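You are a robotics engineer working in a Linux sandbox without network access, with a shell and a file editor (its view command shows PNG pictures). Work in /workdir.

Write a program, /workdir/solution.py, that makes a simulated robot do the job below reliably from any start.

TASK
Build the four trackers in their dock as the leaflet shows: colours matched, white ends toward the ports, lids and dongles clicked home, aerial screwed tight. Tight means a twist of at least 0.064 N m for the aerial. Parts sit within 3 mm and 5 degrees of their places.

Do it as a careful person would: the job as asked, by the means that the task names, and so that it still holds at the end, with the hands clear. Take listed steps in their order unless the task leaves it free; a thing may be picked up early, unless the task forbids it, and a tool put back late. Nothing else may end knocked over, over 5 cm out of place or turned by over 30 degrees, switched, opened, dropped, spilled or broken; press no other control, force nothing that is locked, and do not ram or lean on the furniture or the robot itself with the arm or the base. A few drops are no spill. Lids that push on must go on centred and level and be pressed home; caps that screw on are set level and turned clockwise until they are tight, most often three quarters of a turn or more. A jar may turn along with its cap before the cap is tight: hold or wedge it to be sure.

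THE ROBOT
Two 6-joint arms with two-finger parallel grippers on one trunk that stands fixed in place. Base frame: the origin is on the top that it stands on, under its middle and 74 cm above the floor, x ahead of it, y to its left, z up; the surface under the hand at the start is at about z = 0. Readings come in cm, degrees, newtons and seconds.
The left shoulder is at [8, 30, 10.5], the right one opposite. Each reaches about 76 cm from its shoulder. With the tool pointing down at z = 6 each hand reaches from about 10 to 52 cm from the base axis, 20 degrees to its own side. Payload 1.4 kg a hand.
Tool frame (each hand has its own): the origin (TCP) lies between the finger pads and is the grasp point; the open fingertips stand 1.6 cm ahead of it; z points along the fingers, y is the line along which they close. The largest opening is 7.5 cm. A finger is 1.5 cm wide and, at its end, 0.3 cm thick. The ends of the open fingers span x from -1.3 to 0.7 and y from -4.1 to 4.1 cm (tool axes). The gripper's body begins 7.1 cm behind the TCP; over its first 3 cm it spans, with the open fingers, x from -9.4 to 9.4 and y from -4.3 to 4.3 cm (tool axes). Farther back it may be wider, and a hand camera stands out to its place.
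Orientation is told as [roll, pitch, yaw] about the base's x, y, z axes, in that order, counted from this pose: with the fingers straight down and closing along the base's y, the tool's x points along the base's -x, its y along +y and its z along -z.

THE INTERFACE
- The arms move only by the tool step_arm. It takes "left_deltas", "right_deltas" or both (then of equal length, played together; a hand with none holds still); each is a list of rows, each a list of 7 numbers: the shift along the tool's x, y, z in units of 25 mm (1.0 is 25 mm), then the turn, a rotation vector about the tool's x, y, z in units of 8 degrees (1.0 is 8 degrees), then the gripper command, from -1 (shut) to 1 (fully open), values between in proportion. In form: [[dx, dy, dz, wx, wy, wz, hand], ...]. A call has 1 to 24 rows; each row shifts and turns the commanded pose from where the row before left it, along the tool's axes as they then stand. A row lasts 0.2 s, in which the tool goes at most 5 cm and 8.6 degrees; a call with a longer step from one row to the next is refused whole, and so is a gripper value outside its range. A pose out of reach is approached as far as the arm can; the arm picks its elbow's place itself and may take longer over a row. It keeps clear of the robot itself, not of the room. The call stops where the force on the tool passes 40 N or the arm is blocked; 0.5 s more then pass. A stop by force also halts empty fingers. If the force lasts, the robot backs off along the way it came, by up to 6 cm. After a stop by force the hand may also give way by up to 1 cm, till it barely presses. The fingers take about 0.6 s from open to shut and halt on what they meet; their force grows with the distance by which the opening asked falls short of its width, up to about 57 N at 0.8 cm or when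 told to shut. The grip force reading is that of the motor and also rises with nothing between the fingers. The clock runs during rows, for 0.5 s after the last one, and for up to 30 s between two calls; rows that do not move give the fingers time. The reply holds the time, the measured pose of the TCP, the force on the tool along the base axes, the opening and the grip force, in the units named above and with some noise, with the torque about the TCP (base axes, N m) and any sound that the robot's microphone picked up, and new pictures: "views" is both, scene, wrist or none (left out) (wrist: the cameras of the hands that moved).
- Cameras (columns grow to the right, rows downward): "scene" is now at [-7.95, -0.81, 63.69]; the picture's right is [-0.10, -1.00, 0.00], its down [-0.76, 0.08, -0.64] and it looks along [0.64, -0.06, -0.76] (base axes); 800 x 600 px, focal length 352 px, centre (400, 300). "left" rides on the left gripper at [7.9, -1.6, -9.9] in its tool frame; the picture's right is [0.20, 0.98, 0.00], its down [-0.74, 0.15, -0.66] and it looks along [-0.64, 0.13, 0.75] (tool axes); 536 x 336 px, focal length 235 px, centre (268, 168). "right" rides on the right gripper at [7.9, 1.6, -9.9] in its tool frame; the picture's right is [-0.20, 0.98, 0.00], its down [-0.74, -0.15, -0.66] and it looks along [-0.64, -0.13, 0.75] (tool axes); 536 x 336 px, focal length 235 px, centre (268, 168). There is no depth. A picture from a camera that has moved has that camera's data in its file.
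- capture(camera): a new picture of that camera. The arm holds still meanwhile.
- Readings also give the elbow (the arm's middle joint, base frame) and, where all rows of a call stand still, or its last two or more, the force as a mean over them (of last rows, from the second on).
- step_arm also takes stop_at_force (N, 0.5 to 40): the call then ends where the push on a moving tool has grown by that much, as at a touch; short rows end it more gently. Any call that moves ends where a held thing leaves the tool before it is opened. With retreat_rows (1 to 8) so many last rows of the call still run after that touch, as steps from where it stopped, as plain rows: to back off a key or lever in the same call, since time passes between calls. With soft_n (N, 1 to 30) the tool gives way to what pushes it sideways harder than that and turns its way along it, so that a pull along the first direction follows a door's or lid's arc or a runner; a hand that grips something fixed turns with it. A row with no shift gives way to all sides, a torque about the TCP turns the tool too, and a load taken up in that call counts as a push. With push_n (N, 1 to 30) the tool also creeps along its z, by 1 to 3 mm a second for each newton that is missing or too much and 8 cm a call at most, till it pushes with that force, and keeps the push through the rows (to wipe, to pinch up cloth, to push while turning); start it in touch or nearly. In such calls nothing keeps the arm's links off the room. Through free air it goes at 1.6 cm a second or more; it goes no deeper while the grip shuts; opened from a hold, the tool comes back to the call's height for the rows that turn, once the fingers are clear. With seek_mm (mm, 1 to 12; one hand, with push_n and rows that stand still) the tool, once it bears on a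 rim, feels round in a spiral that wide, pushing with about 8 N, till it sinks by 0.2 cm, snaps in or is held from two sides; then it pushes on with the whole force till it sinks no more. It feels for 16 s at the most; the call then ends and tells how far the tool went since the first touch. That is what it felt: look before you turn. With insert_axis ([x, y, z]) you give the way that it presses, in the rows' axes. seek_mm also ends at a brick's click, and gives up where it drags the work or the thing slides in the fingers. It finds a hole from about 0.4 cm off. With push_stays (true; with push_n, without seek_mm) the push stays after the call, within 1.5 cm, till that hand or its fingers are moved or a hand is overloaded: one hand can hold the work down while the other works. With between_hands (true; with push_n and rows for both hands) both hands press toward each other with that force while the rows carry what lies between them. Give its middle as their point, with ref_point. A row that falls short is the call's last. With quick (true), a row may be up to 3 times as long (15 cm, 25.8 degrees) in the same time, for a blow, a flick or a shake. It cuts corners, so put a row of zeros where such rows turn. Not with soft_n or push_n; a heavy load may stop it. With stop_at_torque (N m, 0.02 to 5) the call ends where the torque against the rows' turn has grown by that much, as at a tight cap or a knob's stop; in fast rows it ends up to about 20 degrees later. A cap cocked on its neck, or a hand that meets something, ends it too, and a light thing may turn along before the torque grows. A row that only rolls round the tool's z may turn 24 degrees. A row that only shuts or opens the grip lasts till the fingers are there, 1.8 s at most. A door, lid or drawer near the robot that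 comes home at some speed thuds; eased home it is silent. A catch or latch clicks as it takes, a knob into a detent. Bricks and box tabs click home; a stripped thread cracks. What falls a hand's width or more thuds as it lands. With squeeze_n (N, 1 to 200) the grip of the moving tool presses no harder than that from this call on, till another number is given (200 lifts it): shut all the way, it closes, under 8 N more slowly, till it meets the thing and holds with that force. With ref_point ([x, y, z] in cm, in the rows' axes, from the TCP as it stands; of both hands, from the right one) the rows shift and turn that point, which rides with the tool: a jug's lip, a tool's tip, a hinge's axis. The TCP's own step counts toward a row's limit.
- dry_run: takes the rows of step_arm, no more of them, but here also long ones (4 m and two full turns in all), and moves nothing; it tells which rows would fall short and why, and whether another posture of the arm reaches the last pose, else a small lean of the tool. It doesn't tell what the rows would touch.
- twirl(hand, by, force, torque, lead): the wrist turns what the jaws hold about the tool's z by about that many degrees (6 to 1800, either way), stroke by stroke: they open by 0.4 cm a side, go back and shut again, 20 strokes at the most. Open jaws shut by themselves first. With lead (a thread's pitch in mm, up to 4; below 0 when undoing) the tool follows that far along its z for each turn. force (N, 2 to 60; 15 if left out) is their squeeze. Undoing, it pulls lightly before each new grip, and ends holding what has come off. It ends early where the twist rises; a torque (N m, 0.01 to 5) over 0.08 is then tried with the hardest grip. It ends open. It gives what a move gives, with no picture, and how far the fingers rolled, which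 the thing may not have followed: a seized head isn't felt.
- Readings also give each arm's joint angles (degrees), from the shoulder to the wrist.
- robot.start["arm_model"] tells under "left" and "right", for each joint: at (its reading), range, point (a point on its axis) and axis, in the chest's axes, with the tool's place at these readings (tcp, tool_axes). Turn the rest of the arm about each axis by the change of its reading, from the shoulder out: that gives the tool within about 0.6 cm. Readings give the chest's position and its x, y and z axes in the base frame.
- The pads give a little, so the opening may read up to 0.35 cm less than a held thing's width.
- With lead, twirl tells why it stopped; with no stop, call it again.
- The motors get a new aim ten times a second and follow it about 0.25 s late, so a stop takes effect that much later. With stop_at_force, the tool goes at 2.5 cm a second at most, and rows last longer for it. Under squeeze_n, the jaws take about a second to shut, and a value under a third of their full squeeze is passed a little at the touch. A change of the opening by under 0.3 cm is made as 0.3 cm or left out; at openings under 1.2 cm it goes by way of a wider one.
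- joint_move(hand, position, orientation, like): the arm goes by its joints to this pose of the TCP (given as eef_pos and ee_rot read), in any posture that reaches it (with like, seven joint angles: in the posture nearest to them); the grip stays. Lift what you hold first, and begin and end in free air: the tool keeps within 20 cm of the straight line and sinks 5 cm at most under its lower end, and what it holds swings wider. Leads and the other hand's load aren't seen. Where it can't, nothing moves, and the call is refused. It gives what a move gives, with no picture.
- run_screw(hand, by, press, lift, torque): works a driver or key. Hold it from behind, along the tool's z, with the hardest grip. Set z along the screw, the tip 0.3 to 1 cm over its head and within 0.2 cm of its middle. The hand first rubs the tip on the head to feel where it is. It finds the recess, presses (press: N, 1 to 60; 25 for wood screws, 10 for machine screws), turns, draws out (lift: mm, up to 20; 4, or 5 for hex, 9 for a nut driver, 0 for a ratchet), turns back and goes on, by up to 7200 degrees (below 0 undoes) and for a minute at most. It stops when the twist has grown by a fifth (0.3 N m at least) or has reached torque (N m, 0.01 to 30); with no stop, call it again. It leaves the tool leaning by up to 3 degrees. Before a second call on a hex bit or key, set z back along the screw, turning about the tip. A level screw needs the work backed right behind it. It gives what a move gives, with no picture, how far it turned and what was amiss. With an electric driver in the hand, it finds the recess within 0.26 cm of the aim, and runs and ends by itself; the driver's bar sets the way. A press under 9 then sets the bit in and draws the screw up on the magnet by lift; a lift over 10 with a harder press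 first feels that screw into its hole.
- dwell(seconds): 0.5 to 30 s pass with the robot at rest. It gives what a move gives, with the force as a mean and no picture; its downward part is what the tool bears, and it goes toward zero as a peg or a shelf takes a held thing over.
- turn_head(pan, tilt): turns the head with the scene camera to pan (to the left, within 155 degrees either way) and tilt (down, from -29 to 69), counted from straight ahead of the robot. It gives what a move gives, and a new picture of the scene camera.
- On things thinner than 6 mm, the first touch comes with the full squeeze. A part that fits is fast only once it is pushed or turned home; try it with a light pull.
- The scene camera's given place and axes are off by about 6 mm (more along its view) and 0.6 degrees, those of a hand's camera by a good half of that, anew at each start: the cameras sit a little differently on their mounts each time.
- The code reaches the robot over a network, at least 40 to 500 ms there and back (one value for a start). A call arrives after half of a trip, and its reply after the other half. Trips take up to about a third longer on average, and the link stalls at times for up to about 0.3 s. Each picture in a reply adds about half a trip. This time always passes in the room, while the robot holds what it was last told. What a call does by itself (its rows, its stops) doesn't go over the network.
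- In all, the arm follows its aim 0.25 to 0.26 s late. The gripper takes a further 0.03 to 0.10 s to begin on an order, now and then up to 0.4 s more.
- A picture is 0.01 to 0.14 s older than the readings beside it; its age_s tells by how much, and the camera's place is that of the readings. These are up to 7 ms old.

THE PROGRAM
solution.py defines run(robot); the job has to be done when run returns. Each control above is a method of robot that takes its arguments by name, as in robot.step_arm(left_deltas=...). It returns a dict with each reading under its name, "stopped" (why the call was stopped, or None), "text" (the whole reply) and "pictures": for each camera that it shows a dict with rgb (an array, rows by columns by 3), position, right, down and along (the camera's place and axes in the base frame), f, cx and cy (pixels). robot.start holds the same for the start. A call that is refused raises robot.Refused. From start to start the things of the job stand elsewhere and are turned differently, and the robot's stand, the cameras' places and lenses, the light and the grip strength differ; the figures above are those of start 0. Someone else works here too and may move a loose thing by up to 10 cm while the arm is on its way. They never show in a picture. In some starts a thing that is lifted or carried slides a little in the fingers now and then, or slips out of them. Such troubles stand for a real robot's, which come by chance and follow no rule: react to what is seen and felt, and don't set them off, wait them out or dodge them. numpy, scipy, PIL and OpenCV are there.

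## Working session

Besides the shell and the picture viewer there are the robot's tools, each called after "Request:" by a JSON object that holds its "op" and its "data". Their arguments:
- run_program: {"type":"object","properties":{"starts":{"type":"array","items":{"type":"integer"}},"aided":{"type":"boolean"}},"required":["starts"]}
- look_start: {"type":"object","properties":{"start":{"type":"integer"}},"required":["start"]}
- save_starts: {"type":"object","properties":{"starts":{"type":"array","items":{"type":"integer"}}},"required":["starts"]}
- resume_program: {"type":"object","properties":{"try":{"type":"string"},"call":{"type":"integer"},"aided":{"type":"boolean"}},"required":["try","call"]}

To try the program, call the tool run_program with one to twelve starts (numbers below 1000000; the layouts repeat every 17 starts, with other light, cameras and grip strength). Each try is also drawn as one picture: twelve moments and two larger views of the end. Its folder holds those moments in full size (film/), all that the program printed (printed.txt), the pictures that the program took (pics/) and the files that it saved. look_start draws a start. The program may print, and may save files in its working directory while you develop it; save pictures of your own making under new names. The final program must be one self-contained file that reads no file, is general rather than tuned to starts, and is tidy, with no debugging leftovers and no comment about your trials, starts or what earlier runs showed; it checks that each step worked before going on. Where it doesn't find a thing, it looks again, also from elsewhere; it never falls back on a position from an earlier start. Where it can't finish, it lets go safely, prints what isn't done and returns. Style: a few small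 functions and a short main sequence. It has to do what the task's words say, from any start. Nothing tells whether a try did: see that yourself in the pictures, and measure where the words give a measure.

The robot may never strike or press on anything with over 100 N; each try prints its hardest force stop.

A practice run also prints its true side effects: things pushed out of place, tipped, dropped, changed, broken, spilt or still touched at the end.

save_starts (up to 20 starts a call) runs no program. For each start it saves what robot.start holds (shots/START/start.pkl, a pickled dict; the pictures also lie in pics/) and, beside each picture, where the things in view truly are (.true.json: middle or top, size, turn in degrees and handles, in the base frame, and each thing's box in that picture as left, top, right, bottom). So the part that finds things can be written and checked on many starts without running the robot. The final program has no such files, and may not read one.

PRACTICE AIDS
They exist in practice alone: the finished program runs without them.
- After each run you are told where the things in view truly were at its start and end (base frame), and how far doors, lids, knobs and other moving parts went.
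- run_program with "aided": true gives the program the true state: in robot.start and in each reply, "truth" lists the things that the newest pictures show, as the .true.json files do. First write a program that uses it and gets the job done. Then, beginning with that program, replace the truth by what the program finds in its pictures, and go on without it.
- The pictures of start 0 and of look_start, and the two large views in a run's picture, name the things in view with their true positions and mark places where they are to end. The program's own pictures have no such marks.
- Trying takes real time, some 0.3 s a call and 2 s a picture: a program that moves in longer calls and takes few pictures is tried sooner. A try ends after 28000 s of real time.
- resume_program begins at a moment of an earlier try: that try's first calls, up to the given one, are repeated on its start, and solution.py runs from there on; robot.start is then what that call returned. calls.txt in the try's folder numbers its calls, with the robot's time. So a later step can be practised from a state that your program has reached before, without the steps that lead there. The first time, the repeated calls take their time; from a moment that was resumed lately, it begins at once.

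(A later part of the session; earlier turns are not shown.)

View /workdir/v/a.png

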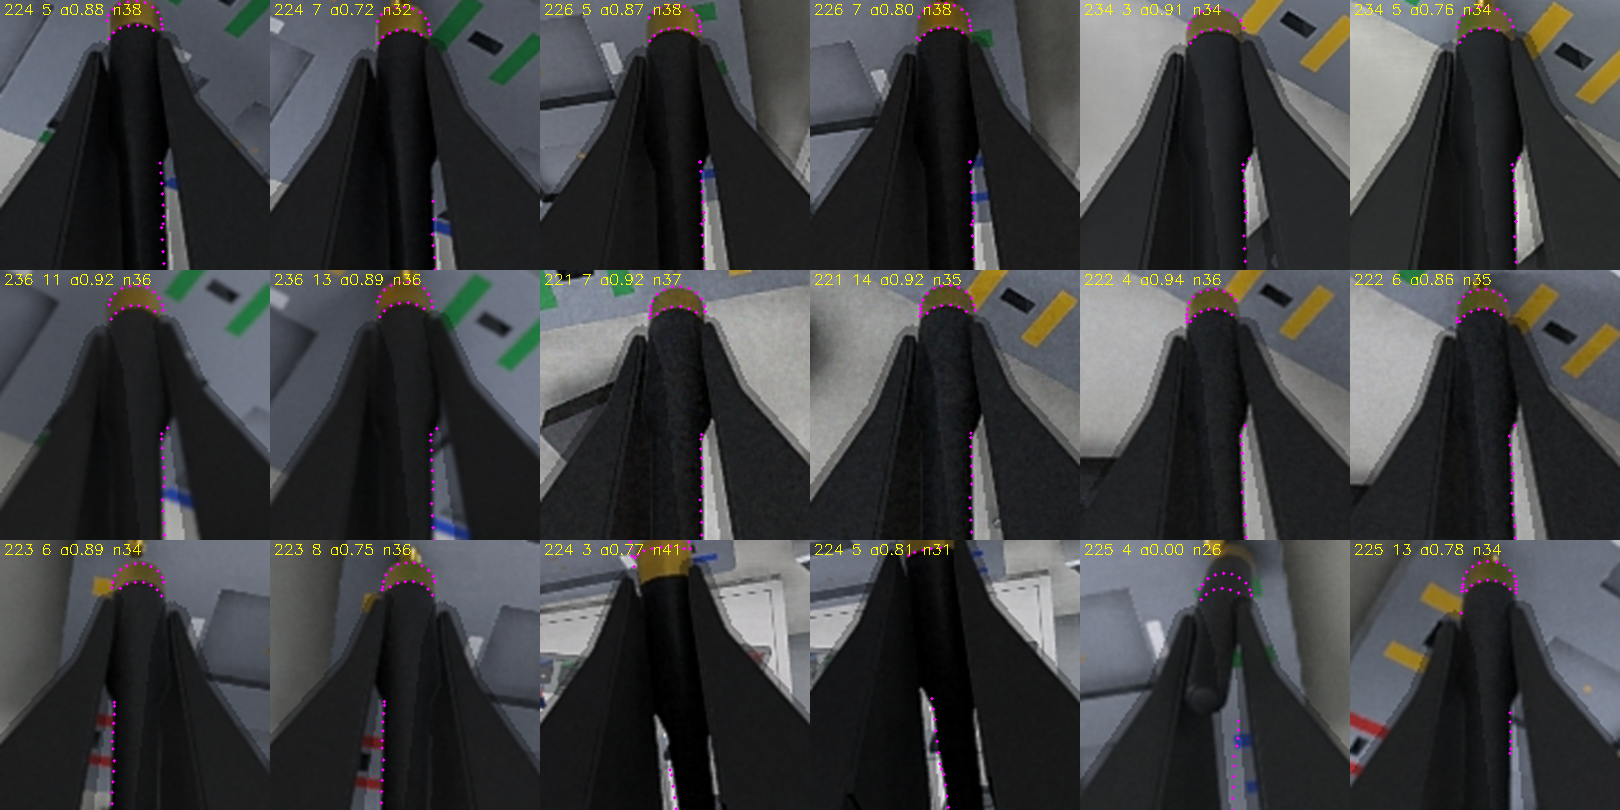

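```bash
cd /workdir; wc -l src/*.py prog.py; cat mk.sh; cat dev_solution.py; cat solution.py
```

```text
   184 src/1_geometry.py
   181 src/2_things.py
   459 src/3_vision.py
   201 src/4_arm.py
   247 src/5_cell.py
   231 src/6_plan.py
   339 src/7_work.py
  1842 prog.py
  3684 total
#!/bin/bash
cd /workdir && cat src/[1-9]_*.py > prog.py
import sys
sys.path.insert(0, '/workdir')
import dbg
dbg.VERB, dbg.KEEP = True, True
def run(robot):
    dbg.main(robot)
import sys
sys.path.insert(0, '/workdir')
import dbg
from dbg import *
dbg.VERB, dbg.KEEP = True, True
def first(c):
    arm=c.arms[1]; c.park(but=arm); blocks=c.obstacles(arm); best=[]
    for yaw in range(0,360,30):
        for tilt in (0,-16,16,-30,30):
            T=c.dock@shift(0,6.485+1.5,-1.6)@turn('z',yaw)@DOWN@turn('y',tilt)@inv(TIP)
            T2=c.dock@shift(0,-6.485-1.5,-1.6)@turn('z',yaw)@DOWN@turn('y',tilt)@inv(TIP)
            T3=c.dock@shift(14.46+1.5,0,-1.6)@turn('z',yaw)@DOWN@turn('y',tilt)@inv(TIP)
            best+=[(effort(arm,X,blocks,0,4),k,yaw,tilt,X) for k,X in enumerate((T,T2,T3))]
    best.sort(key=lambda b:b[0])
    for k in range(3): print([(round(b[0],1),)+b[1:4] for b in best if b[1]==k][:3])
    _,k,yaw,tilt,T=[b for b in best if b[1]==2][0]
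    d=-c.dock[:3,0]
    arm.travel(arm.over(T,4),0); arm.land(T)
    for s in np.arange(8,33,3.):
        arm.play((arm.solve(shift(*2*d)@T,s*d,apply(T,TIP[:3,3])),4),look=True,lenient=True); D=[t for t in S['truth'] if 'dock' in t['name']]
        print(s,((arm.tool()@TIP-T@TIP)[:3,3]),arm.read('force'),D and (D[0]['centre'],D[0]['yaw']))
        if (arm.tool()@TIP-T@TIP)[0,3]>1.5: break
    raise SystemExit
def run(robot):
    dbg.main(robot,'/workdir/runs/046_start234/ck/258.pkl',first)
```

```bash
cd /workdir; cat src/7_work.py
```

```text
# ---------------------------------------------------------------- Handling a part

FIRM, LIGHT = 45, 3  # squeezes: to carry a part, and to let it turn between the pads


def approach(cell, name, place):
    """Plans a move and brings its hand over the part, till a look from there bears the plan out."""
    for _ in range(8):
        move = plan(cell, cell.find(name), place)
        arm, (spare, high), cell.focus = move.arm, berth(move.thing), move.thing
        cell.park(but=arm)
        cell.notice(arm.travel(arm.over(move.thing.T @ move.grasp.T, high), move.grasp.width + spare, look=True), 28)
        for thing in cell.loose:
            distance, angle = apart(thing.T, move.thing.T)
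            if thing.name == name and distance < 1.5 and angle < 15 and thing.quality > SURE:
                if pick_effort(arm, thing, move.grasp, cell.obstacles(arm, but=thing)) < NEVER:
                    cell.focus = thing
                    return move._replace(thing=thing)
    raise Trouble('it is never where it was seen')


def straddle(cell, arm, thing, grasp):
    """Lowers the open fingers around a part, by a close look. Gives the part's pose."""
    shot, _ = arm.hover(shift(z=1.6) @ thing.T @ grasp.T)
    height, tilt = (.3, 3) if thing.perched else (.08 + .004 * cell.off_dock(thing), .5)
    seen = recognise(shot, thing.name, thing.T, doubt(.35, .35, height, tilt, tilt, 2), cell.around(thing))
    if seen.quality < .35 or apart(seen.T, thing.T)[1] > 15:
        if not thing.perched:
            raise Trouble('it is not under the hand')
        seen = thing
    if thing.kind in PRINTED and not thing.perched and right_way_up(shot, seen.model, seen.T) < -.04:
        raise Trouble('it lies the other way up')
    arm.land(seen.T @ grasp.T)
    return seen.T


def take(cell, move):
    arm, grasp, square = move.arm, move.grasp, move.final if move.aside else move.grasp
    T = straddle(cell, arm, move.thing, grasp)
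    arm.grip(0, squeeze_n=FIRM)
    if not (1.5 * min(move.thing.model.half) if move.aside else grasp.width - .45) < arm.read('width') < grasp.width + .25:
        raise Trouble('the fingers did not close on it')
    offset = vector(inv(arm.tool()) @ T @ grasp.T) * [1, 0, 1, 0, 1, 0]
    arm.held = Thing(move.thing.name, pose(offset) @ inv(square.T))
    cell.loose.remove(move.thing)
    arm.rise(3.5)


def release(arm, spare, high):
    """Takes the load off the hand, opens it and lifts it clear. Gives the picture from there."""
    arm.play((arm.reading(), 2))
    arm.held = None
    arm.grip(arm.read('width') + .2 + spare)
    return arm.rise(high, look=True)


def set_down(cell, arm, T):
    """Puts the held part on the table."""
    thing, tool = Thing(arm.held.name, T), T @ inv(arm.held.T)
    arm.travel(arm.over(tool, 3.3))
    legs, lag = arm.descent(shift(z=.3) @ tool)
    arm.play(*legs, (arm.solve(tool, [0, 0, -1.5], T[:3, 3]) + lag, 3))
    cell.loose.append(thing)
    cell.focus = thing
    release(arm, *berth(thing))


def refit(cell, arm, shot, dock, guesses):
    """Fits the held part from each guess (a pose, its covariance, its pivot and a handicap). Tells how well the best agrees."""
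    model, others = HELD[arm.held.name], [(DOCK, dock), *((thing.model, thing.T) for thing in cell.assembly(dock))]
    fits = [(*fit_model(shot, model, T, spread, others, pivot)[:2], handicap) for T, spread, pivot, handicap in guesses]
    T, agreed, _ = max(fits, key=lambda found: found[1] - found[2], default=(None, 0, 0))
    if agreed > .45:
        arm.held = Thing(arm.held.name, inv(arm.tool()) @ T)
    return agreed


def check_grip(arm):
    if arm.read('width') < .6:
        raise Trouble('it has slipped from the fingers')


def sight(cell, arm, shot):
    """Finds the dock in a hand's picture, and how the part lies in the fingers. Gives the dock's pose."""
    check_grip(arm)
    dock = cell.sight_dock(shot, [Thing(arm.held.name, arm.tool() @ arm.held.T)])
    if dock is None:
        raise Trouble('the dock is not where it was')
    T, pads = arm.tool() @ arm.held.T, arm.tool() @ PAD
    ray = np.r_[unit(PAD[:3, 3] - arm.mount[:3, 3]), 0, 0, 0]
    flat = np.eye(6) - .9 * np.outer(ray, ray) * (arm.held.kind in SLIM)
    guesses = (T, flat @ doubt(.1, .03, .1, .7, 1.5, .7) @ flat, pads, 0), (T, doubt(.4, .04, .4, 1, 7, 1), pads, .08)
    if refit(cell, arm, shot, dock, guesses) < .35 and arm.held.kind != 'dongle':
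        raise Trouble('it is not to be seen in the fingers')
    return dock


def gauge(cell, arm, tilts, level):
    """Finds how a slim part lies in the fingers, by the level in the dock's frame that its foot stands on, if any."""
    shot = arm.play((arm.command, 1), look=True)
    check_grip(arm)
    part, tool, guesses = arm.held, arm.tool(), []
    dock = cell.sight_dock(shot, [Thing(part.name, tool @ part.T)])
    dock, sole = cell.dock if dock is None else dock, CORNERS[::2] * [*SEATS[part.kind].corner, part.model.half[2]]
    for tilt in tilts:
        T = tool @ about(PAD[:3, 3], turn('y', tilt_of(part.T) - tilt)) @ part.T
        height = apply(inv(dock) @ T, sole)[:, 2].min()
        if level is None:
            guesses.append((T, doubt(.3, .04, .3, 1, 7, 1), tool @ PAD, 0))
        elif abs(height - level) < .9:
            T = shift(z=level - height) @ T
            foot = shift(*apply(T, sole.mean(0))) @ turn('z', yaw_of(tool))
            guesses.append((T, doubt(.35, .04, .03, 1, 7, 1), foot, abs(height - level) / 8))
    return refit(cell, arm, shot, dock, guesses) > .45


def stand_up(cell, move):
    """Swings a dongle's plug down: it is held lightly and pushed against the side of the dock."""
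    arm, end = move.arm, move.final.tilt
    for _ in range(4):
        start, found = tilt_of(arm.held.T), plan_swing(cell, move, arm.held.T)
        if not found:
            break
        wall, poses = found
        out = wall[:3, 1]
        arm.travel(arm.over(shift(*1.5 * out) @ poses[0], 3.5))
        arm.land(shift(*.6 * out) @ poses[0])
        arm.grip(0, squeeze_n=LIGHT)
        arm.play(*((arm.solve(T, -1.3 * out, apply(T, PAD[:3, 3])), 3) for T in poses), lenient=True)
        for _ in range(10):
            short = (arm.tool() @ PAD - poses[-1] @ PAD)[:3, 3] @ out
            if short < .12:
                break
            arm.play((arm.solve(shift(*-max(.8 * short, .25) * out) @ arm.tool(arm.command)), 2))
        arm.grip(0, squeeze_n=FIRM)
        arm.play((arm.solve(shift(*2 * out + [0, 0, .5]) @ poses[-1]), 4))
        touching = arm.touch_down()
        if not gauge(cell, arm, start + np.linspace(.3, 1.3, 10) * (end - start), -DOCK_TOP if touching else None):
            raise Trouble('it is not to be seen in the fingers')
        arm.rise(4)
        tilt = tilt_of(arm.held.T)
        tool = shift(z=SEATS['dongle'].rest) @ cell.dock @ move.goal @ grasp_of(move.thing, move.final.yaw, tilt).T
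        if touching and (abs(tilt - end) < 7 or abs(tilt - end) < 16 and effort(arm, tool, cell.obstacles(arm), move.grasp.width, 3) < 9):
            return
    raise Trouble('it does not stand up in the fingers')


# ---------------------------------------------------------------- Fitting a part into the dock

def cornered(part, foot, signs, offset, height, tilted):
    """The tool's pose for a held part, off its place and dipped toward one corner of its foot."""
    corner = np.array(SEATS[part.kind].corner)
    lean = tilted * signs * (corner != 0) * np.minimum(14, 5.4 / np.maximum(abs(corner), .1))
    dip = about([*signs * abs(corner), 0], turn('y', lean[0]) @ turn('x', -lean[1]))
    return foot @ shift(*offset * signs * np.sign(corner), height) @ dip @ shift(z=part.model.half[2]) @ inv(part.T)


def feel_in(cell, arm, place, lag):
    """Dips one corner of the held part over the rim, works it into that corner and levels it. Tells if it sank in.

    The pushes go along x and y by turns: a slanting one would stick on the first wall that it meets.
    """
    part, seat = arm.held, SEATS[arm.held.kind]
    foot, depth = place @ shift(z=seat.rest - part.model.half[2]), seat.rim - seat.rest
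    blocks, width, options = cell.obstacles(arm), arm.read('width'), []
    pushes = [(3.5, 0, 4), (3.5, 0, 1), (0, 0, 2), (0, 3.5, 4), (0, 3.5, 1), (0, 0, 2)] * 2 * any(seat.corner)
    stages = [(-.25, depth - .2, 1, [0, 0, -2.5], 3), *((0, depth - .2, 1, [x, y, -2.5], rows) for x, y, rows in pushes),
              (0, depth - .2, 0, [.7, .7, -3], 5), (0, 0, 0, [0, 0, -4], 3)]
    for signs in grid((-1, 1), (-1, 1)):
        axes = foot[:3, :3] * [*signs * np.sign(seat.corner), 1]
        legs = [(arm.solve(cornered(part, foot, signs, *where), axes @ force, foot[:3, 3]) + lag, rows)
                for *where, force, rows in stages]
        start, room = cornered(part, foot, signs, -.25, depth + .1, 1), min(arm.self_clearance(q, width) for q, _ in legs[:7])
        cost = effort(arm, shift(z=-.3) @ start, blocks, width, 1.7) + 20 * max(0, .9 - room)
        options.append((cost + cell.whim(), arm.descent(start, lag)[0] + legs))
    arm.play(*min(options, key=lambda option: option[0])[1], lenient=True)
    miss = (inv(place) @ arm.tool() @ part.T)[:3, 3]
    return norm(miss[:2]) < .3 and miss[2] - seat.rest < max(.25, depth / 2)


def click_home(cell, arm, place):
    """Presses the held part down, a little harder each time, till it is heard to snap in."""
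    tool = arm.tool()
    for force in SEATS[arm.held.kind].push + np.arange(0, 13, 4):
        if 'snap' not in cell.sounds:
            arm.play((arm.solve(tool, [0, 0, -force], place[:3, 3]), 5), lenient=True)
    arm.play((arm.solve(tool), 4))
    return 'snap' in cell.sounds


def insert(cell, arm, goal, click):
    """Brings the held part to its goal in the dock and lets go of it there. Gives the picture from above it."""
    seat, cell.sounds = SEATS[arm.held.kind], ''
    dock = sight(cell, arm, arm.travel(arm.over(cell.dock @ goal @ inv(arm.held.T), seat.rim + 2.5), look=True))
    for tries in range(7):
        lag = None
        for _ in range(2):
            shot, lag = arm.hover(shift(z=seat.rim + .7) @ dock @ goal @ inv(arm.held.T), lag)
            dock = sight(cell, arm, shot)
        sunk = feel_in(cell, arm, dock @ goal @ shift(*rng.normal(0, .03 * max(0, tries - 1), 2)), lag)
        if sunk and (not click or click_home(cell, arm, dock @ goal)):
            return release(arm, seat.spare, berth(arm.held)[1] - 1.5)
        if not sunk and arm.held.kind in SLIM:
            gauge(cell, arm, tilt_of(arm.held.T) + np.arange(-14, 15, 7), seat.z + seat.rim - arm.held.model.half[2])
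        cell.setbacks += 1
        arm.play((arm.reading(), 2))
        dock = sight(cell, arm, arm.rise(seat.rim + 1.5, look=True))
    raise Trouble('it does not go in')


def seated(cell, shot, name, goal):
    """Tells if a picture shows a part sitting at its goal in the dock."""
    dock = cell.sight_dock(shot, [Thing(name, cell.dock @ goal)])
    thing = Thing(name, (cell.dock if dock is None else dock) @ goal)
    T, agreed, _ = fit_model(shot, thing.model, thing.T, doubt(.15, .15, .15, 2, 2, 2), cell.around(thing))
    distance, angle = apart(T, thing.T)
    return distance < .4 and angle < 5 if agreed > .5 else 'snap' in cell.sounds


def install(cell, name, place):
    """Fetches a part and fits it, by way of other places where one grasp cannot do it."""
    for _ in range(10):
        move = approach(cell, name, place)
        take(cell, move)
        if move.aside:
            set_down(cell, move.arm, move.goal)
            continue
        if move.grasp.tilt != move.final.tilt:
            stand_up(cell, move)
        home = apart(move.goal, place)[0] < 1
        shot = insert(cell, move.arm, move.goal, click=home and SEATS[name[0]].push > 0)
        cell.focus = Thing(name, cell.dock @ move.goal)
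        if not seated(cell, shot, name, move.goal):
            raise Trouble('it does not sit right')
        if home:
            cell.focus = None
            return cell.fitted.append(Thing(name, move.goal))
        cell.loose.append(cell.focus)
    raise Trouble('it does not get to its place')


def tighten(cell):
    """Screws the aerial down till the wrist feels twice the twist that is asked for."""
    aerial, options = cell.assembly()[0], []
    for arm in cell.arms:
        blocks = cell.obstacles(arm)
        costs = [pick_effort(arm, aerial, grasp_of(aerial, yaw, 0), blocks) for yaw in range(0, 360, 15)]
        options += [(np.roll(costs, -i + 5)[:11].sum() + 9 * costs[i] + cell.whim(), arm, 15 * i) for i in range(24)]
    _, arm, yaw = min(options, key=lambda option: option[0])
    grasp, (spare, high) = grasp_of(aerial, yaw, 0), berth(aerial)
    cell.park(but=arm)
    cell.sight_dock(arm.travel(arm.over(aerial.T @ grasp.T, high), grasp.width + spare, look=True))
    straddle(cell, arm, cell.assembly()[0], grasp)
    for _ in range(4):
        stopped = cell.call('twirl', hand=arm.name, by=720, force=20, torque=.13, lead=.7)['stopped']
        if stopped and 'rose to the torque' in stopped:
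            break
    arm.anchor()
    arm.grip(grasp.width + spare)
    arm.rise(high)
    if not stopped or 'rose to the torque' not in stopped:
        raise Trouble('the aerial does not come tight')


# ---------------------------------------------------------------- The job

def recover(cell):
    """Frees the hands, puts down what they hold, and parks the arms."""
    for arm in cell.arms:
        if arm.held and arm.read('width') > .6:
            arm.rise(2.5)
            set_down(cell, arm, parking_spot(cell, arm))
        elif abs(arm.command - PARK).max() > 4:
            if arm.held:
                cell.focus, arm.held = Thing(arm.held.name, arm.tool() @ arm.held.T), None
            release(arm, 1.2 * (arm.read('width') > .6), max(1, 12 - arm.tool()[2, 3]))
    cell.park()


def parking_spot(cell, arm):
    thing, blocks = Thing(arm.held.name, arm.tool() @ arm.held.T), cell.obstacles(arm)
    for T in (spot @ thing.levelled() for spot in free_spots(cell, thing)):
        if effort(arm, T @ inv(arm.held.T), blocks, arm.read('width') + 1.4, 5) < 15:
            return T
    raise Trouble('there is no room to put it down')


def persist(cell, step, *arguments):
    """Does a step; after a mishap, looks for the part and at the table anew, and tries again."""
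    for attempt in range(10):
        try:
            if attempt:
                recover(cell)
                if cell.focus:
                    cell.locate(cell.focus)
                    cell.focus = None
                    cell.park()
                cell.survey()
            return step(cell, *arguments)
        except Exception as trouble:
            if attempt == 9:
                raise
            print(f'Trying again: {trouble}.')
            cell.setbacks += 1


def get_ready(cell):
    """Parks the arms, and learns where the things and the hands truly are."""
    for arm in cell.arms:
        arm.play((np.r_[arm.command[0], PARK[1], arm.command[2:]], 2), (PARK, 2))
    persist(cell, Cell.survey)
    for arm in cell.arms:
        persist(cell, Cell.calibrate, arm)
    cell.park()
    cell.survey()
    persist(cell, Cell.take_stock)


def run(robot):
    cell = Cell(robot)
    todo = [AERIAL, *product(('shell', 'battery', 'lid', 'dongle'), BAYS)]
    try:
        get_ready(cell)
        cramped = lambda colour: norm(abs(apply(cell.dock, [BAYS.get(colour, 0), PORT_Y, 0])[:2] - [6, 0]) - [0, 30])
        todo.sort(key=lambda job: (list(SEATS).index(job[0]), cramped(job[1])))
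        while todo:
            kind, colour = todo[0]
            cell.setbacks = 0
            persist(cell, install, (kind, colour) if (kind, colour) in STOCK else (kind, None), place_of(kind, colour))
            if kind == 'aerial':
                persist(cell, tighten)
            todo.pop(0)
        cell.park()
    except Exception as trouble:
        print(f'Stopped, because {trouble}. Not done:', ', '.join(f'{colour or "the"} {kind}' for kind, colour in todo))
        try:
            recover(cell)
        except Exception as trouble:
            print(f'The arms stay where they are, because {trouble}.')
```

```bash
cd /workdir; cat src/6_plan.py
```

```text
# ---------------------------------------------------------------- Choosing an arm, a grasp and a way

Grasp = namedtuple('Grasp', 'T width yaw tilt')  # T: the tool's pose in the thing's frame
# `goal` is a pose in the dock's frame or, with `aside`, one on the table; `final` is what the grasp has become by then.
Move = namedtuple('Move', 'cost arm thing grasp final goal aside', defaults=[False])
TILTS = (0, -8, 8, -16, 16, -24, 24, -31, 31, -38, 38)
NEVER = 1e3


def grasp_of(thing, yaw, tilt):
    """The fingers close along the thing's y at yaw 0; with a tilt above 0 the hand leans away from its camera."""
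    half = thing.model.half
    height = SEATS[thing.kind].grip - half[2] + .55 * abs(np.sin(np.radians(tilt))) * (thing.kind != 'dongle')
    return Grasp(shift(z=height) @ turn('z', yaw) @ DOWN @ turn('y', tilt) @ inv(TIP), 2 * half[int(yaw % 180 == 0)], yaw, tilt)


def upright_grasps(thing):
    return [grasp_of(thing, yaw, tilt) for yaw in range(0, 360, 45 if thing.kind == 'aerial' else 90) for tilt in TILTS]


def lying_grasps(thing):
    """Grasps of a lying dongle by its rear, from which its plug can be swung down."""
    grasps = [grasp_of(thing, yaw, s * tilt) for yaw in range(0, 360, 90) for s in (1, -1) for tilt in (57, 66, 78, 90)]
    deeper = shift(*[0, 0, .3] - .15 * thing.T[2, :3])
    return [grasp._replace(T=deeper @ grasp.T) for grasp in grasps if (thing.T @ grasp.T)[2, 2] < -.75]


def side_grasps(thing, tilts):
    """Grasps by the middle of a thing, or by the aerial's sleeve, whichever face it lies on."""
    foot, grasps = shift(z=-1.5 * (thing.kind == 'aerial')) @ inv(thing.levelled()), []
    half = abs(foot[:3, :3].T) @ thing.model.half
    for yaw, tilt in product(range(0, 360, 90), tilts):
        tips = foot @ shift(z=max(.35 + .55 * abs(np.sin(np.radians(tilt))), half[2] - .2)) @ turn('z', yaw)
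        grasps.append(Grasp(tips @ DOWN @ turn('y', tilt) @ inv(TIP), 2 * half[int(yaw % 180 == 0)], yaw, tilt))
    return [grasp for grasp in grasps if grasp.width < 6.4]


def slanted(thing, grasp, skew, lean, slide, lift):
    """A grasp turned about the vertical, leant along the way that it closes, and shifted; the fingers square the thing again."""
    tool, (a, b) = thing.T @ grasp.T, np.radians([abs(skew), abs(lean)])
    tips = shift(*apply(tool, TIP[:3, 3])) @ turn('z', np.degrees(np.arctan2(-tool[0, 1], tool[1, 1])))
    across = 2 * abs(inv(thing.T) @ tips @ turn('z', skew))[:3, 1] @ thing.model.half
    width = min(across, (grasp.width + (2.3 + 2 * abs(slide)) * np.sin(a)) / np.cos(a)) + np.sin(b)
    slant = tips @ turn('z', skew) @ shift(slide, 0, lift + np.sin(b) * width / 2) @ turn('x', lean) @ inv(tips)
    return grasp._replace(T=inv(thing.T) @ slant @ tool, width=width)


def effort(arm, tool, blocks, opening, high):
    """What it costs to come down to a tool pose from a height: more with tilt, near limits and near obstacles."""
    postures = [arm.over(tool, z) for z in (0, .7, high / 2, high)]
    room = min(map(slack, postures))
    if room < 2.5:
        return 2 * NEVER - room
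    if (gap := arm.clearance(postures[0], blocks, opening)) < -.05:
        return NEVER - 200 * gap
    gap = min(arm.clearance(q, blocks, opening) for q in postures[1:])
    own = min(arm.self_clearance(q, opening) for q in postures)
    tight = max(0, 14 - room) ** 2 / 30 + 12 * max(0, .6 - gap) + 10 * max(0, 1.3 - own) ** 2
    return NEVER * (gap < .1 or own < -.7) + (np.arccos(-tool[2, 2].clip(-1, 1)) / .25) ** 2 + tight


def berth(thing):
    """How much wider than a thing the fingers open to take it, and from how far above they come."""
    return (3.2, 7.5) if thing.kind == 'aerial' else (1.2, 5)


def pick_effort(arm, thing, grasp, blocks):
    spare, high = berth(thing)
    sunk = max(0, abs(thing.T[2, :3]) @ thing.model.half - thing.T[2, 3])  # then the table seems that much too low as well
    return effort(arm, shift(z=sunk) @ thing.T @ grasp.T, blocks, grasp.width + spare, high)


def endings(cell, thing, place):
    """The moves that would bring a thing to a place in the dock, if it could be picked up so."""
    seat, moves = SEATS[thing.kind], []
    for arm in cell.arms:
        blocks = cell.obstacles(arm, but=thing)
        for grasp in upright_grasps(thing):
            tool = shift(z=seat.rest) @ cell.dock @ place @ grasp.T
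            cost = effort(arm, tool, blocks, grasp.width + seat.spare, seat.rim - seat.rest + 2.5) + cell.whim()
            pressed = arm.solve(tool, [0, 0, -max(seat.push, 4)], apply(tool, TIP[:3, 3]))
            if cost < NEVER and slack(pressed) > 0 and arm.self_clearance(pressed, grasp.width) > .4:
                for angle in seat.turns:
                    final = grasp_of(thing, grasp.yaw + angle, grasp.tilt)
                    moves.append(Move(cost, arm, thing, final, final, place @ turn('z', -angle)))
    moves.sort(key=lambda move: move.cost)
    if thing.kind == 'dongle' and thing.T[2, 2] < .7:
        return [move._replace(grasp=grasp, cost=move.cost + (abs(grasp.tilt) - 57) / 5) for move in moves
                for grasp in lying_grasps(thing) if grasp.yaw == move.final.yaw % 360]
    return moves


def tilt_of(held):
    """The tilt of the grasp in which a part has this pose in the tool's frame."""
    return np.degrees(np.arctan2(held[0, 2], -held[2, 2]))


def swing(wall, held, end, lean, thickness):
    """Tool poses that swing a dongle down against a wall: its lean goes to 0, and its tilt in the fingers to `end`."""
    start, poses = tilt_of(held), []
    way, (sideways, _, length) = np.sign(start - end), apply(turn('y', start) @ inv(PAD) @ held, [0, 0, -2.2])
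    for k in np.linspace(0, 1, 6):
        sin, cos = np.sin(np.radians(lean * (1 - k))), np.cos(np.radians(lean * (1 - k)))
        out = max(length * sin + .21 * cos, (length - 1.1) * sin + thickness * cos) - (way * sideways + .15 * k) * cos
        tilt = start + k * (end - start) - way * lean * (1 - k)
        poses.append(wall @ shift(0, out, .7 + length * cos) @ turn('z', -90 * way) @ DOWN @ turn('y', tilt) @ inv(PAD))
    return poses


def plan_swing(cell, move, held):
    """The best place along the dock's sides to stand a held dongle up: the wall's pose (y points out) and the tool's."""
    walls = [cell.dock @ turn('z', angle) @ shift(x, DOCK.half[int(angle % 180 == 0)], -DOCK_TOP)
             for angle in range(0, 360, 90) for x in (np.arange(-12, 13, 3) if angle % 180 == 0 else (-4, 0, 4))]
    blocks, thickness, options = cell.obstacles(move.arm, but=move.thing), 1.48 - move.grasp.width / 2, []
    for wall, lean in product(walls, np.minimum([60, 45, 72], abs(tilt_of(held) - move.final.tilt) + np.array([0, -12, 12]))):
        poses = swing(wall, held, move.final.tilt, max(lean, 5), thickness)
        room = min(slack(move.arm.solve(T)) for T in (poses[0], poses[-1]))
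        if room > 4 and distances(apply(wall, [[0, 1.8, 1], [0, 3.6, 1]]), blocks).min() > 1.6:
            options.append((max(0, 20 - room) + max(0, lean - 60) + 60 * (1 + poses[0][2, 2]) + cell.whim(), wall, poses))
    for _, wall, poses in sorted(options, key=lambda option: option[0]):
        ends = shift(*1.5 * wall[:3, 1]) @ poses[0], poses[0], poses[3], poses[-1], wall @ shift(0, 2, -1) @ inv(wall) @ poses[-1]
        if all(effort(move.arm, T, blocks, move.grasp.width + .8, 3.5) < 12 for T in ends):
            return wall, poses


def cheapest(cell, thing, ends, but):
    """The best of these endings for which a thing can be picked up where it is."""
    blocks, picks, moves = {arm: cell.obstacles(arm, but) for arm in cell.arms}, {}, []
    for move in ends:
        if move.cost < min((m.cost + 4 for m in moves), default=NEVER):
            key = move.arm, move.grasp.yaw % 360, move.grasp.tilt
            if key not in picks:
                picks[key] = pick_effort(move.arm, thing, move.grasp, blocks[move.arm])
            moves.append(move._replace(cost=move.cost + picks[key]))
    for move in sorted(moves, key=lambda move: move.cost)[:12]:
        if move.cost < NEVER and (move.grasp.tilt == move.final.tilt or plan_swing(cell, move, inv(move.grasp.T))):
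            return move


def free_spots(cell, thing):
    """Places and headings in the middle of the table where a thing could be set down, the likelier ones first."""
    spots = grid(np.arange(12, 50, 2.5), np.arange(-36, 37, 3), [1])
    room = distances(spots, cell.obstacles(cell.arms[0], but=thing)).min(0) - norm(sorted(thing.model.half)[1:])
    spots = spots[(room > 1) & (apply(inv(cell.leaflet), spots)[:, 1] < -5)]
    options = [(norm(spot - [28, 0, 0]) + rng.uniform(0, 25), *spot[:2], yaw) for spot in spots for yaw in range(0, 360, 30)]
    return [shift(x, y) @ turn('z', yaw) for _, x, y, yaw in sorted(options)]


def lifts(cell, thing):
    """Picks that only lift a thing to put it down elsewhere. Where no square grasp is easy, the best ones are slanted at random."""
    blocks = {arm: cell.obstacles(arm, but=thing) for arm in cell.arms}

    def pick(arm, square, slant):
        grasp = slanted(thing, square, *slant)
        cost = abs(slant) @ [.25, .7, 3, 8] + pick_effort(arm, thing, grasp, blocks[arm]) + NEVER * (grasp.width > 6.4)
        return Move(cost + cell.whim(), arm, thing, grasp, square, thing.levelled(), aside=True), slant

    squares = upright_grasps(thing) if thing.T[2, 2] > .7 else side_grasps(thing, TILTS)
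    tried = [pick(arm, square, np.zeros(4)) for arm, square in product(cell.arms, squares)]
    for good_enough in range(8, 24, 2):
        if min(move.cost for move, _ in tried) > good_enough:
            tried += [pick(move.arm, move.final, np.clip(rng.normal(slant, [15, 5, .3, .1]), [-40, -14, -.7, 0], [40, 14, .7, .3]))
                      for move, slant in sorted(tried, key=lambda pair: pair[0].cost)[:60] for _ in range(5)]
    return [move for move, _ in tried if move.cost < NEVER]


def flips(cell, thing, but):
    """Picks that turn a thing a quarter nearer to upright: the hand leans one way to take it, the other way to put it down."""
    blocks, level, moves = {arm: cell.obstacles(arm, but) for arm in cell.arms}, thing.levelled(), []
    for arm, grasp in product(cell.arms, side_grasps(thing, (40, 45, 50))):
        rest = Thing(thing.name, turn('y', -90 * np.sign(grasp.tilt)) @ turn('z', -grasp.yaw) @ level).levelled()
        if rest[2, 2] > level[2, 2] + .5 and abs(rest[2, 1]) < .5:
            cost = pick_effort(arm, thing, grasp, blocks[arm]) + cell.whim()
            moves += [Move(cost, arm, thing, grasp, grasp, rest, aside=True)] * bool(cost < NEVER)
    return moves


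def set_aside(cell, thing, picks, onward, good_enough):
    """Joins one of these picks with a place on the table, from where `onward` gives the cost of going on."""
    blocks, moves = {arm: cell.obstacles(arm, but=thing) for arm in cell.arms}, []
    picks = sorted(picks, key=lambda pick: pick.cost)[:8]
    for spot in free_spots(cell, thing)[:300 if picks else 0]:
        cost, i = min((pick.cost + pick_effort(pick.arm, Thing(thing.name, spot @ pick.goal), pick.final, blocks[pick.arm]), i)
                      for i, pick in enumerate(picks))
        if cost < NEVER and (cost := cost + onward(Thing(thing.name, spot @ picks[i].goal))) < NEVER:
            moves.append(picks[i]._replace(cost=cost, goal=spot @ picks[i].goal))
            if len(moves) == 12 or cost < picks[0].cost + good_enough:
                break
    return min(moves, key=lambda move: move.cost, default=None)


def rescue(cell, thing):
    """A move that lays a fallen thing on the table, turned further toward upright where that can be done."""
    onward = lambda there: min((move.cost for move in flips(cell, there, thing)), default=NEVER) if there.upset() else 0
    return (set_aside(cell, thing, flips(cell, thing, thing) if thing.upset() else [], onward, 15)
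            or set_aside(cell, thing, lifts(cell, thing), onward, 15))


def spare_port_endings(cell, thing, place):
    """Moves that stand a dongle in another free port, where it can be taken by its other faces."""
    for port in (place_of('dongle', colour) for colour in BAYS):
        there = Thing(thing.name, cell.dock @ port)
        if norm(port - place) > 1 and all(norm(t.T[:3, 3] - port[:3, 3]) > 1 for t in cell.fitted):
            if cheapest(cell, there, endings(cell, there, place), thing):
                yield from endings(cell, thing, port)


def plan(cell, things, place):
    """The next move toward filling a place in the dock with one of these things."""
    options = []
    for thing in things:
        if thing.perched or thing.upset():
            options.append((0, rescue(cell, thing), thing, []))
            continue
        ends = endings(cell, thing, place)
        if thing.kind == 'dongle' and thing.T[2, 2] < .7 and not (ends and ends[0].cost < 8):
            ends += [move._replace(cost=move.cost + 6) for move in spare_port_endings(cell, thing, place)]
        ends.sort(key=lambda move: move.cost)
        move = cheapest(cell, thing, ends, thing)
        options.append((move.cost + 10 * (1 - thing.quality) if move else NEVER - thing.quality, move, thing, ends))
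    for cost, move, thing, ends in sorted(options, key=lambda option: option[0]):
        if ends and not (move and move.cost < ends[0].cost + 10):
            onward = lambda there: getattr(cheapest(cell, there, ends, thing), 'cost', NEVER)
            aside = set_aside(cell, thing, lifts(cell, thing), onward, ends[0].cost + 2)
            move = aside if aside and not (move and move.cost < aside.cost + 4) else move
        if move:
            return move
        cell.distrust(thing)
    raise Trouble('no arm can bring it to its place')
```

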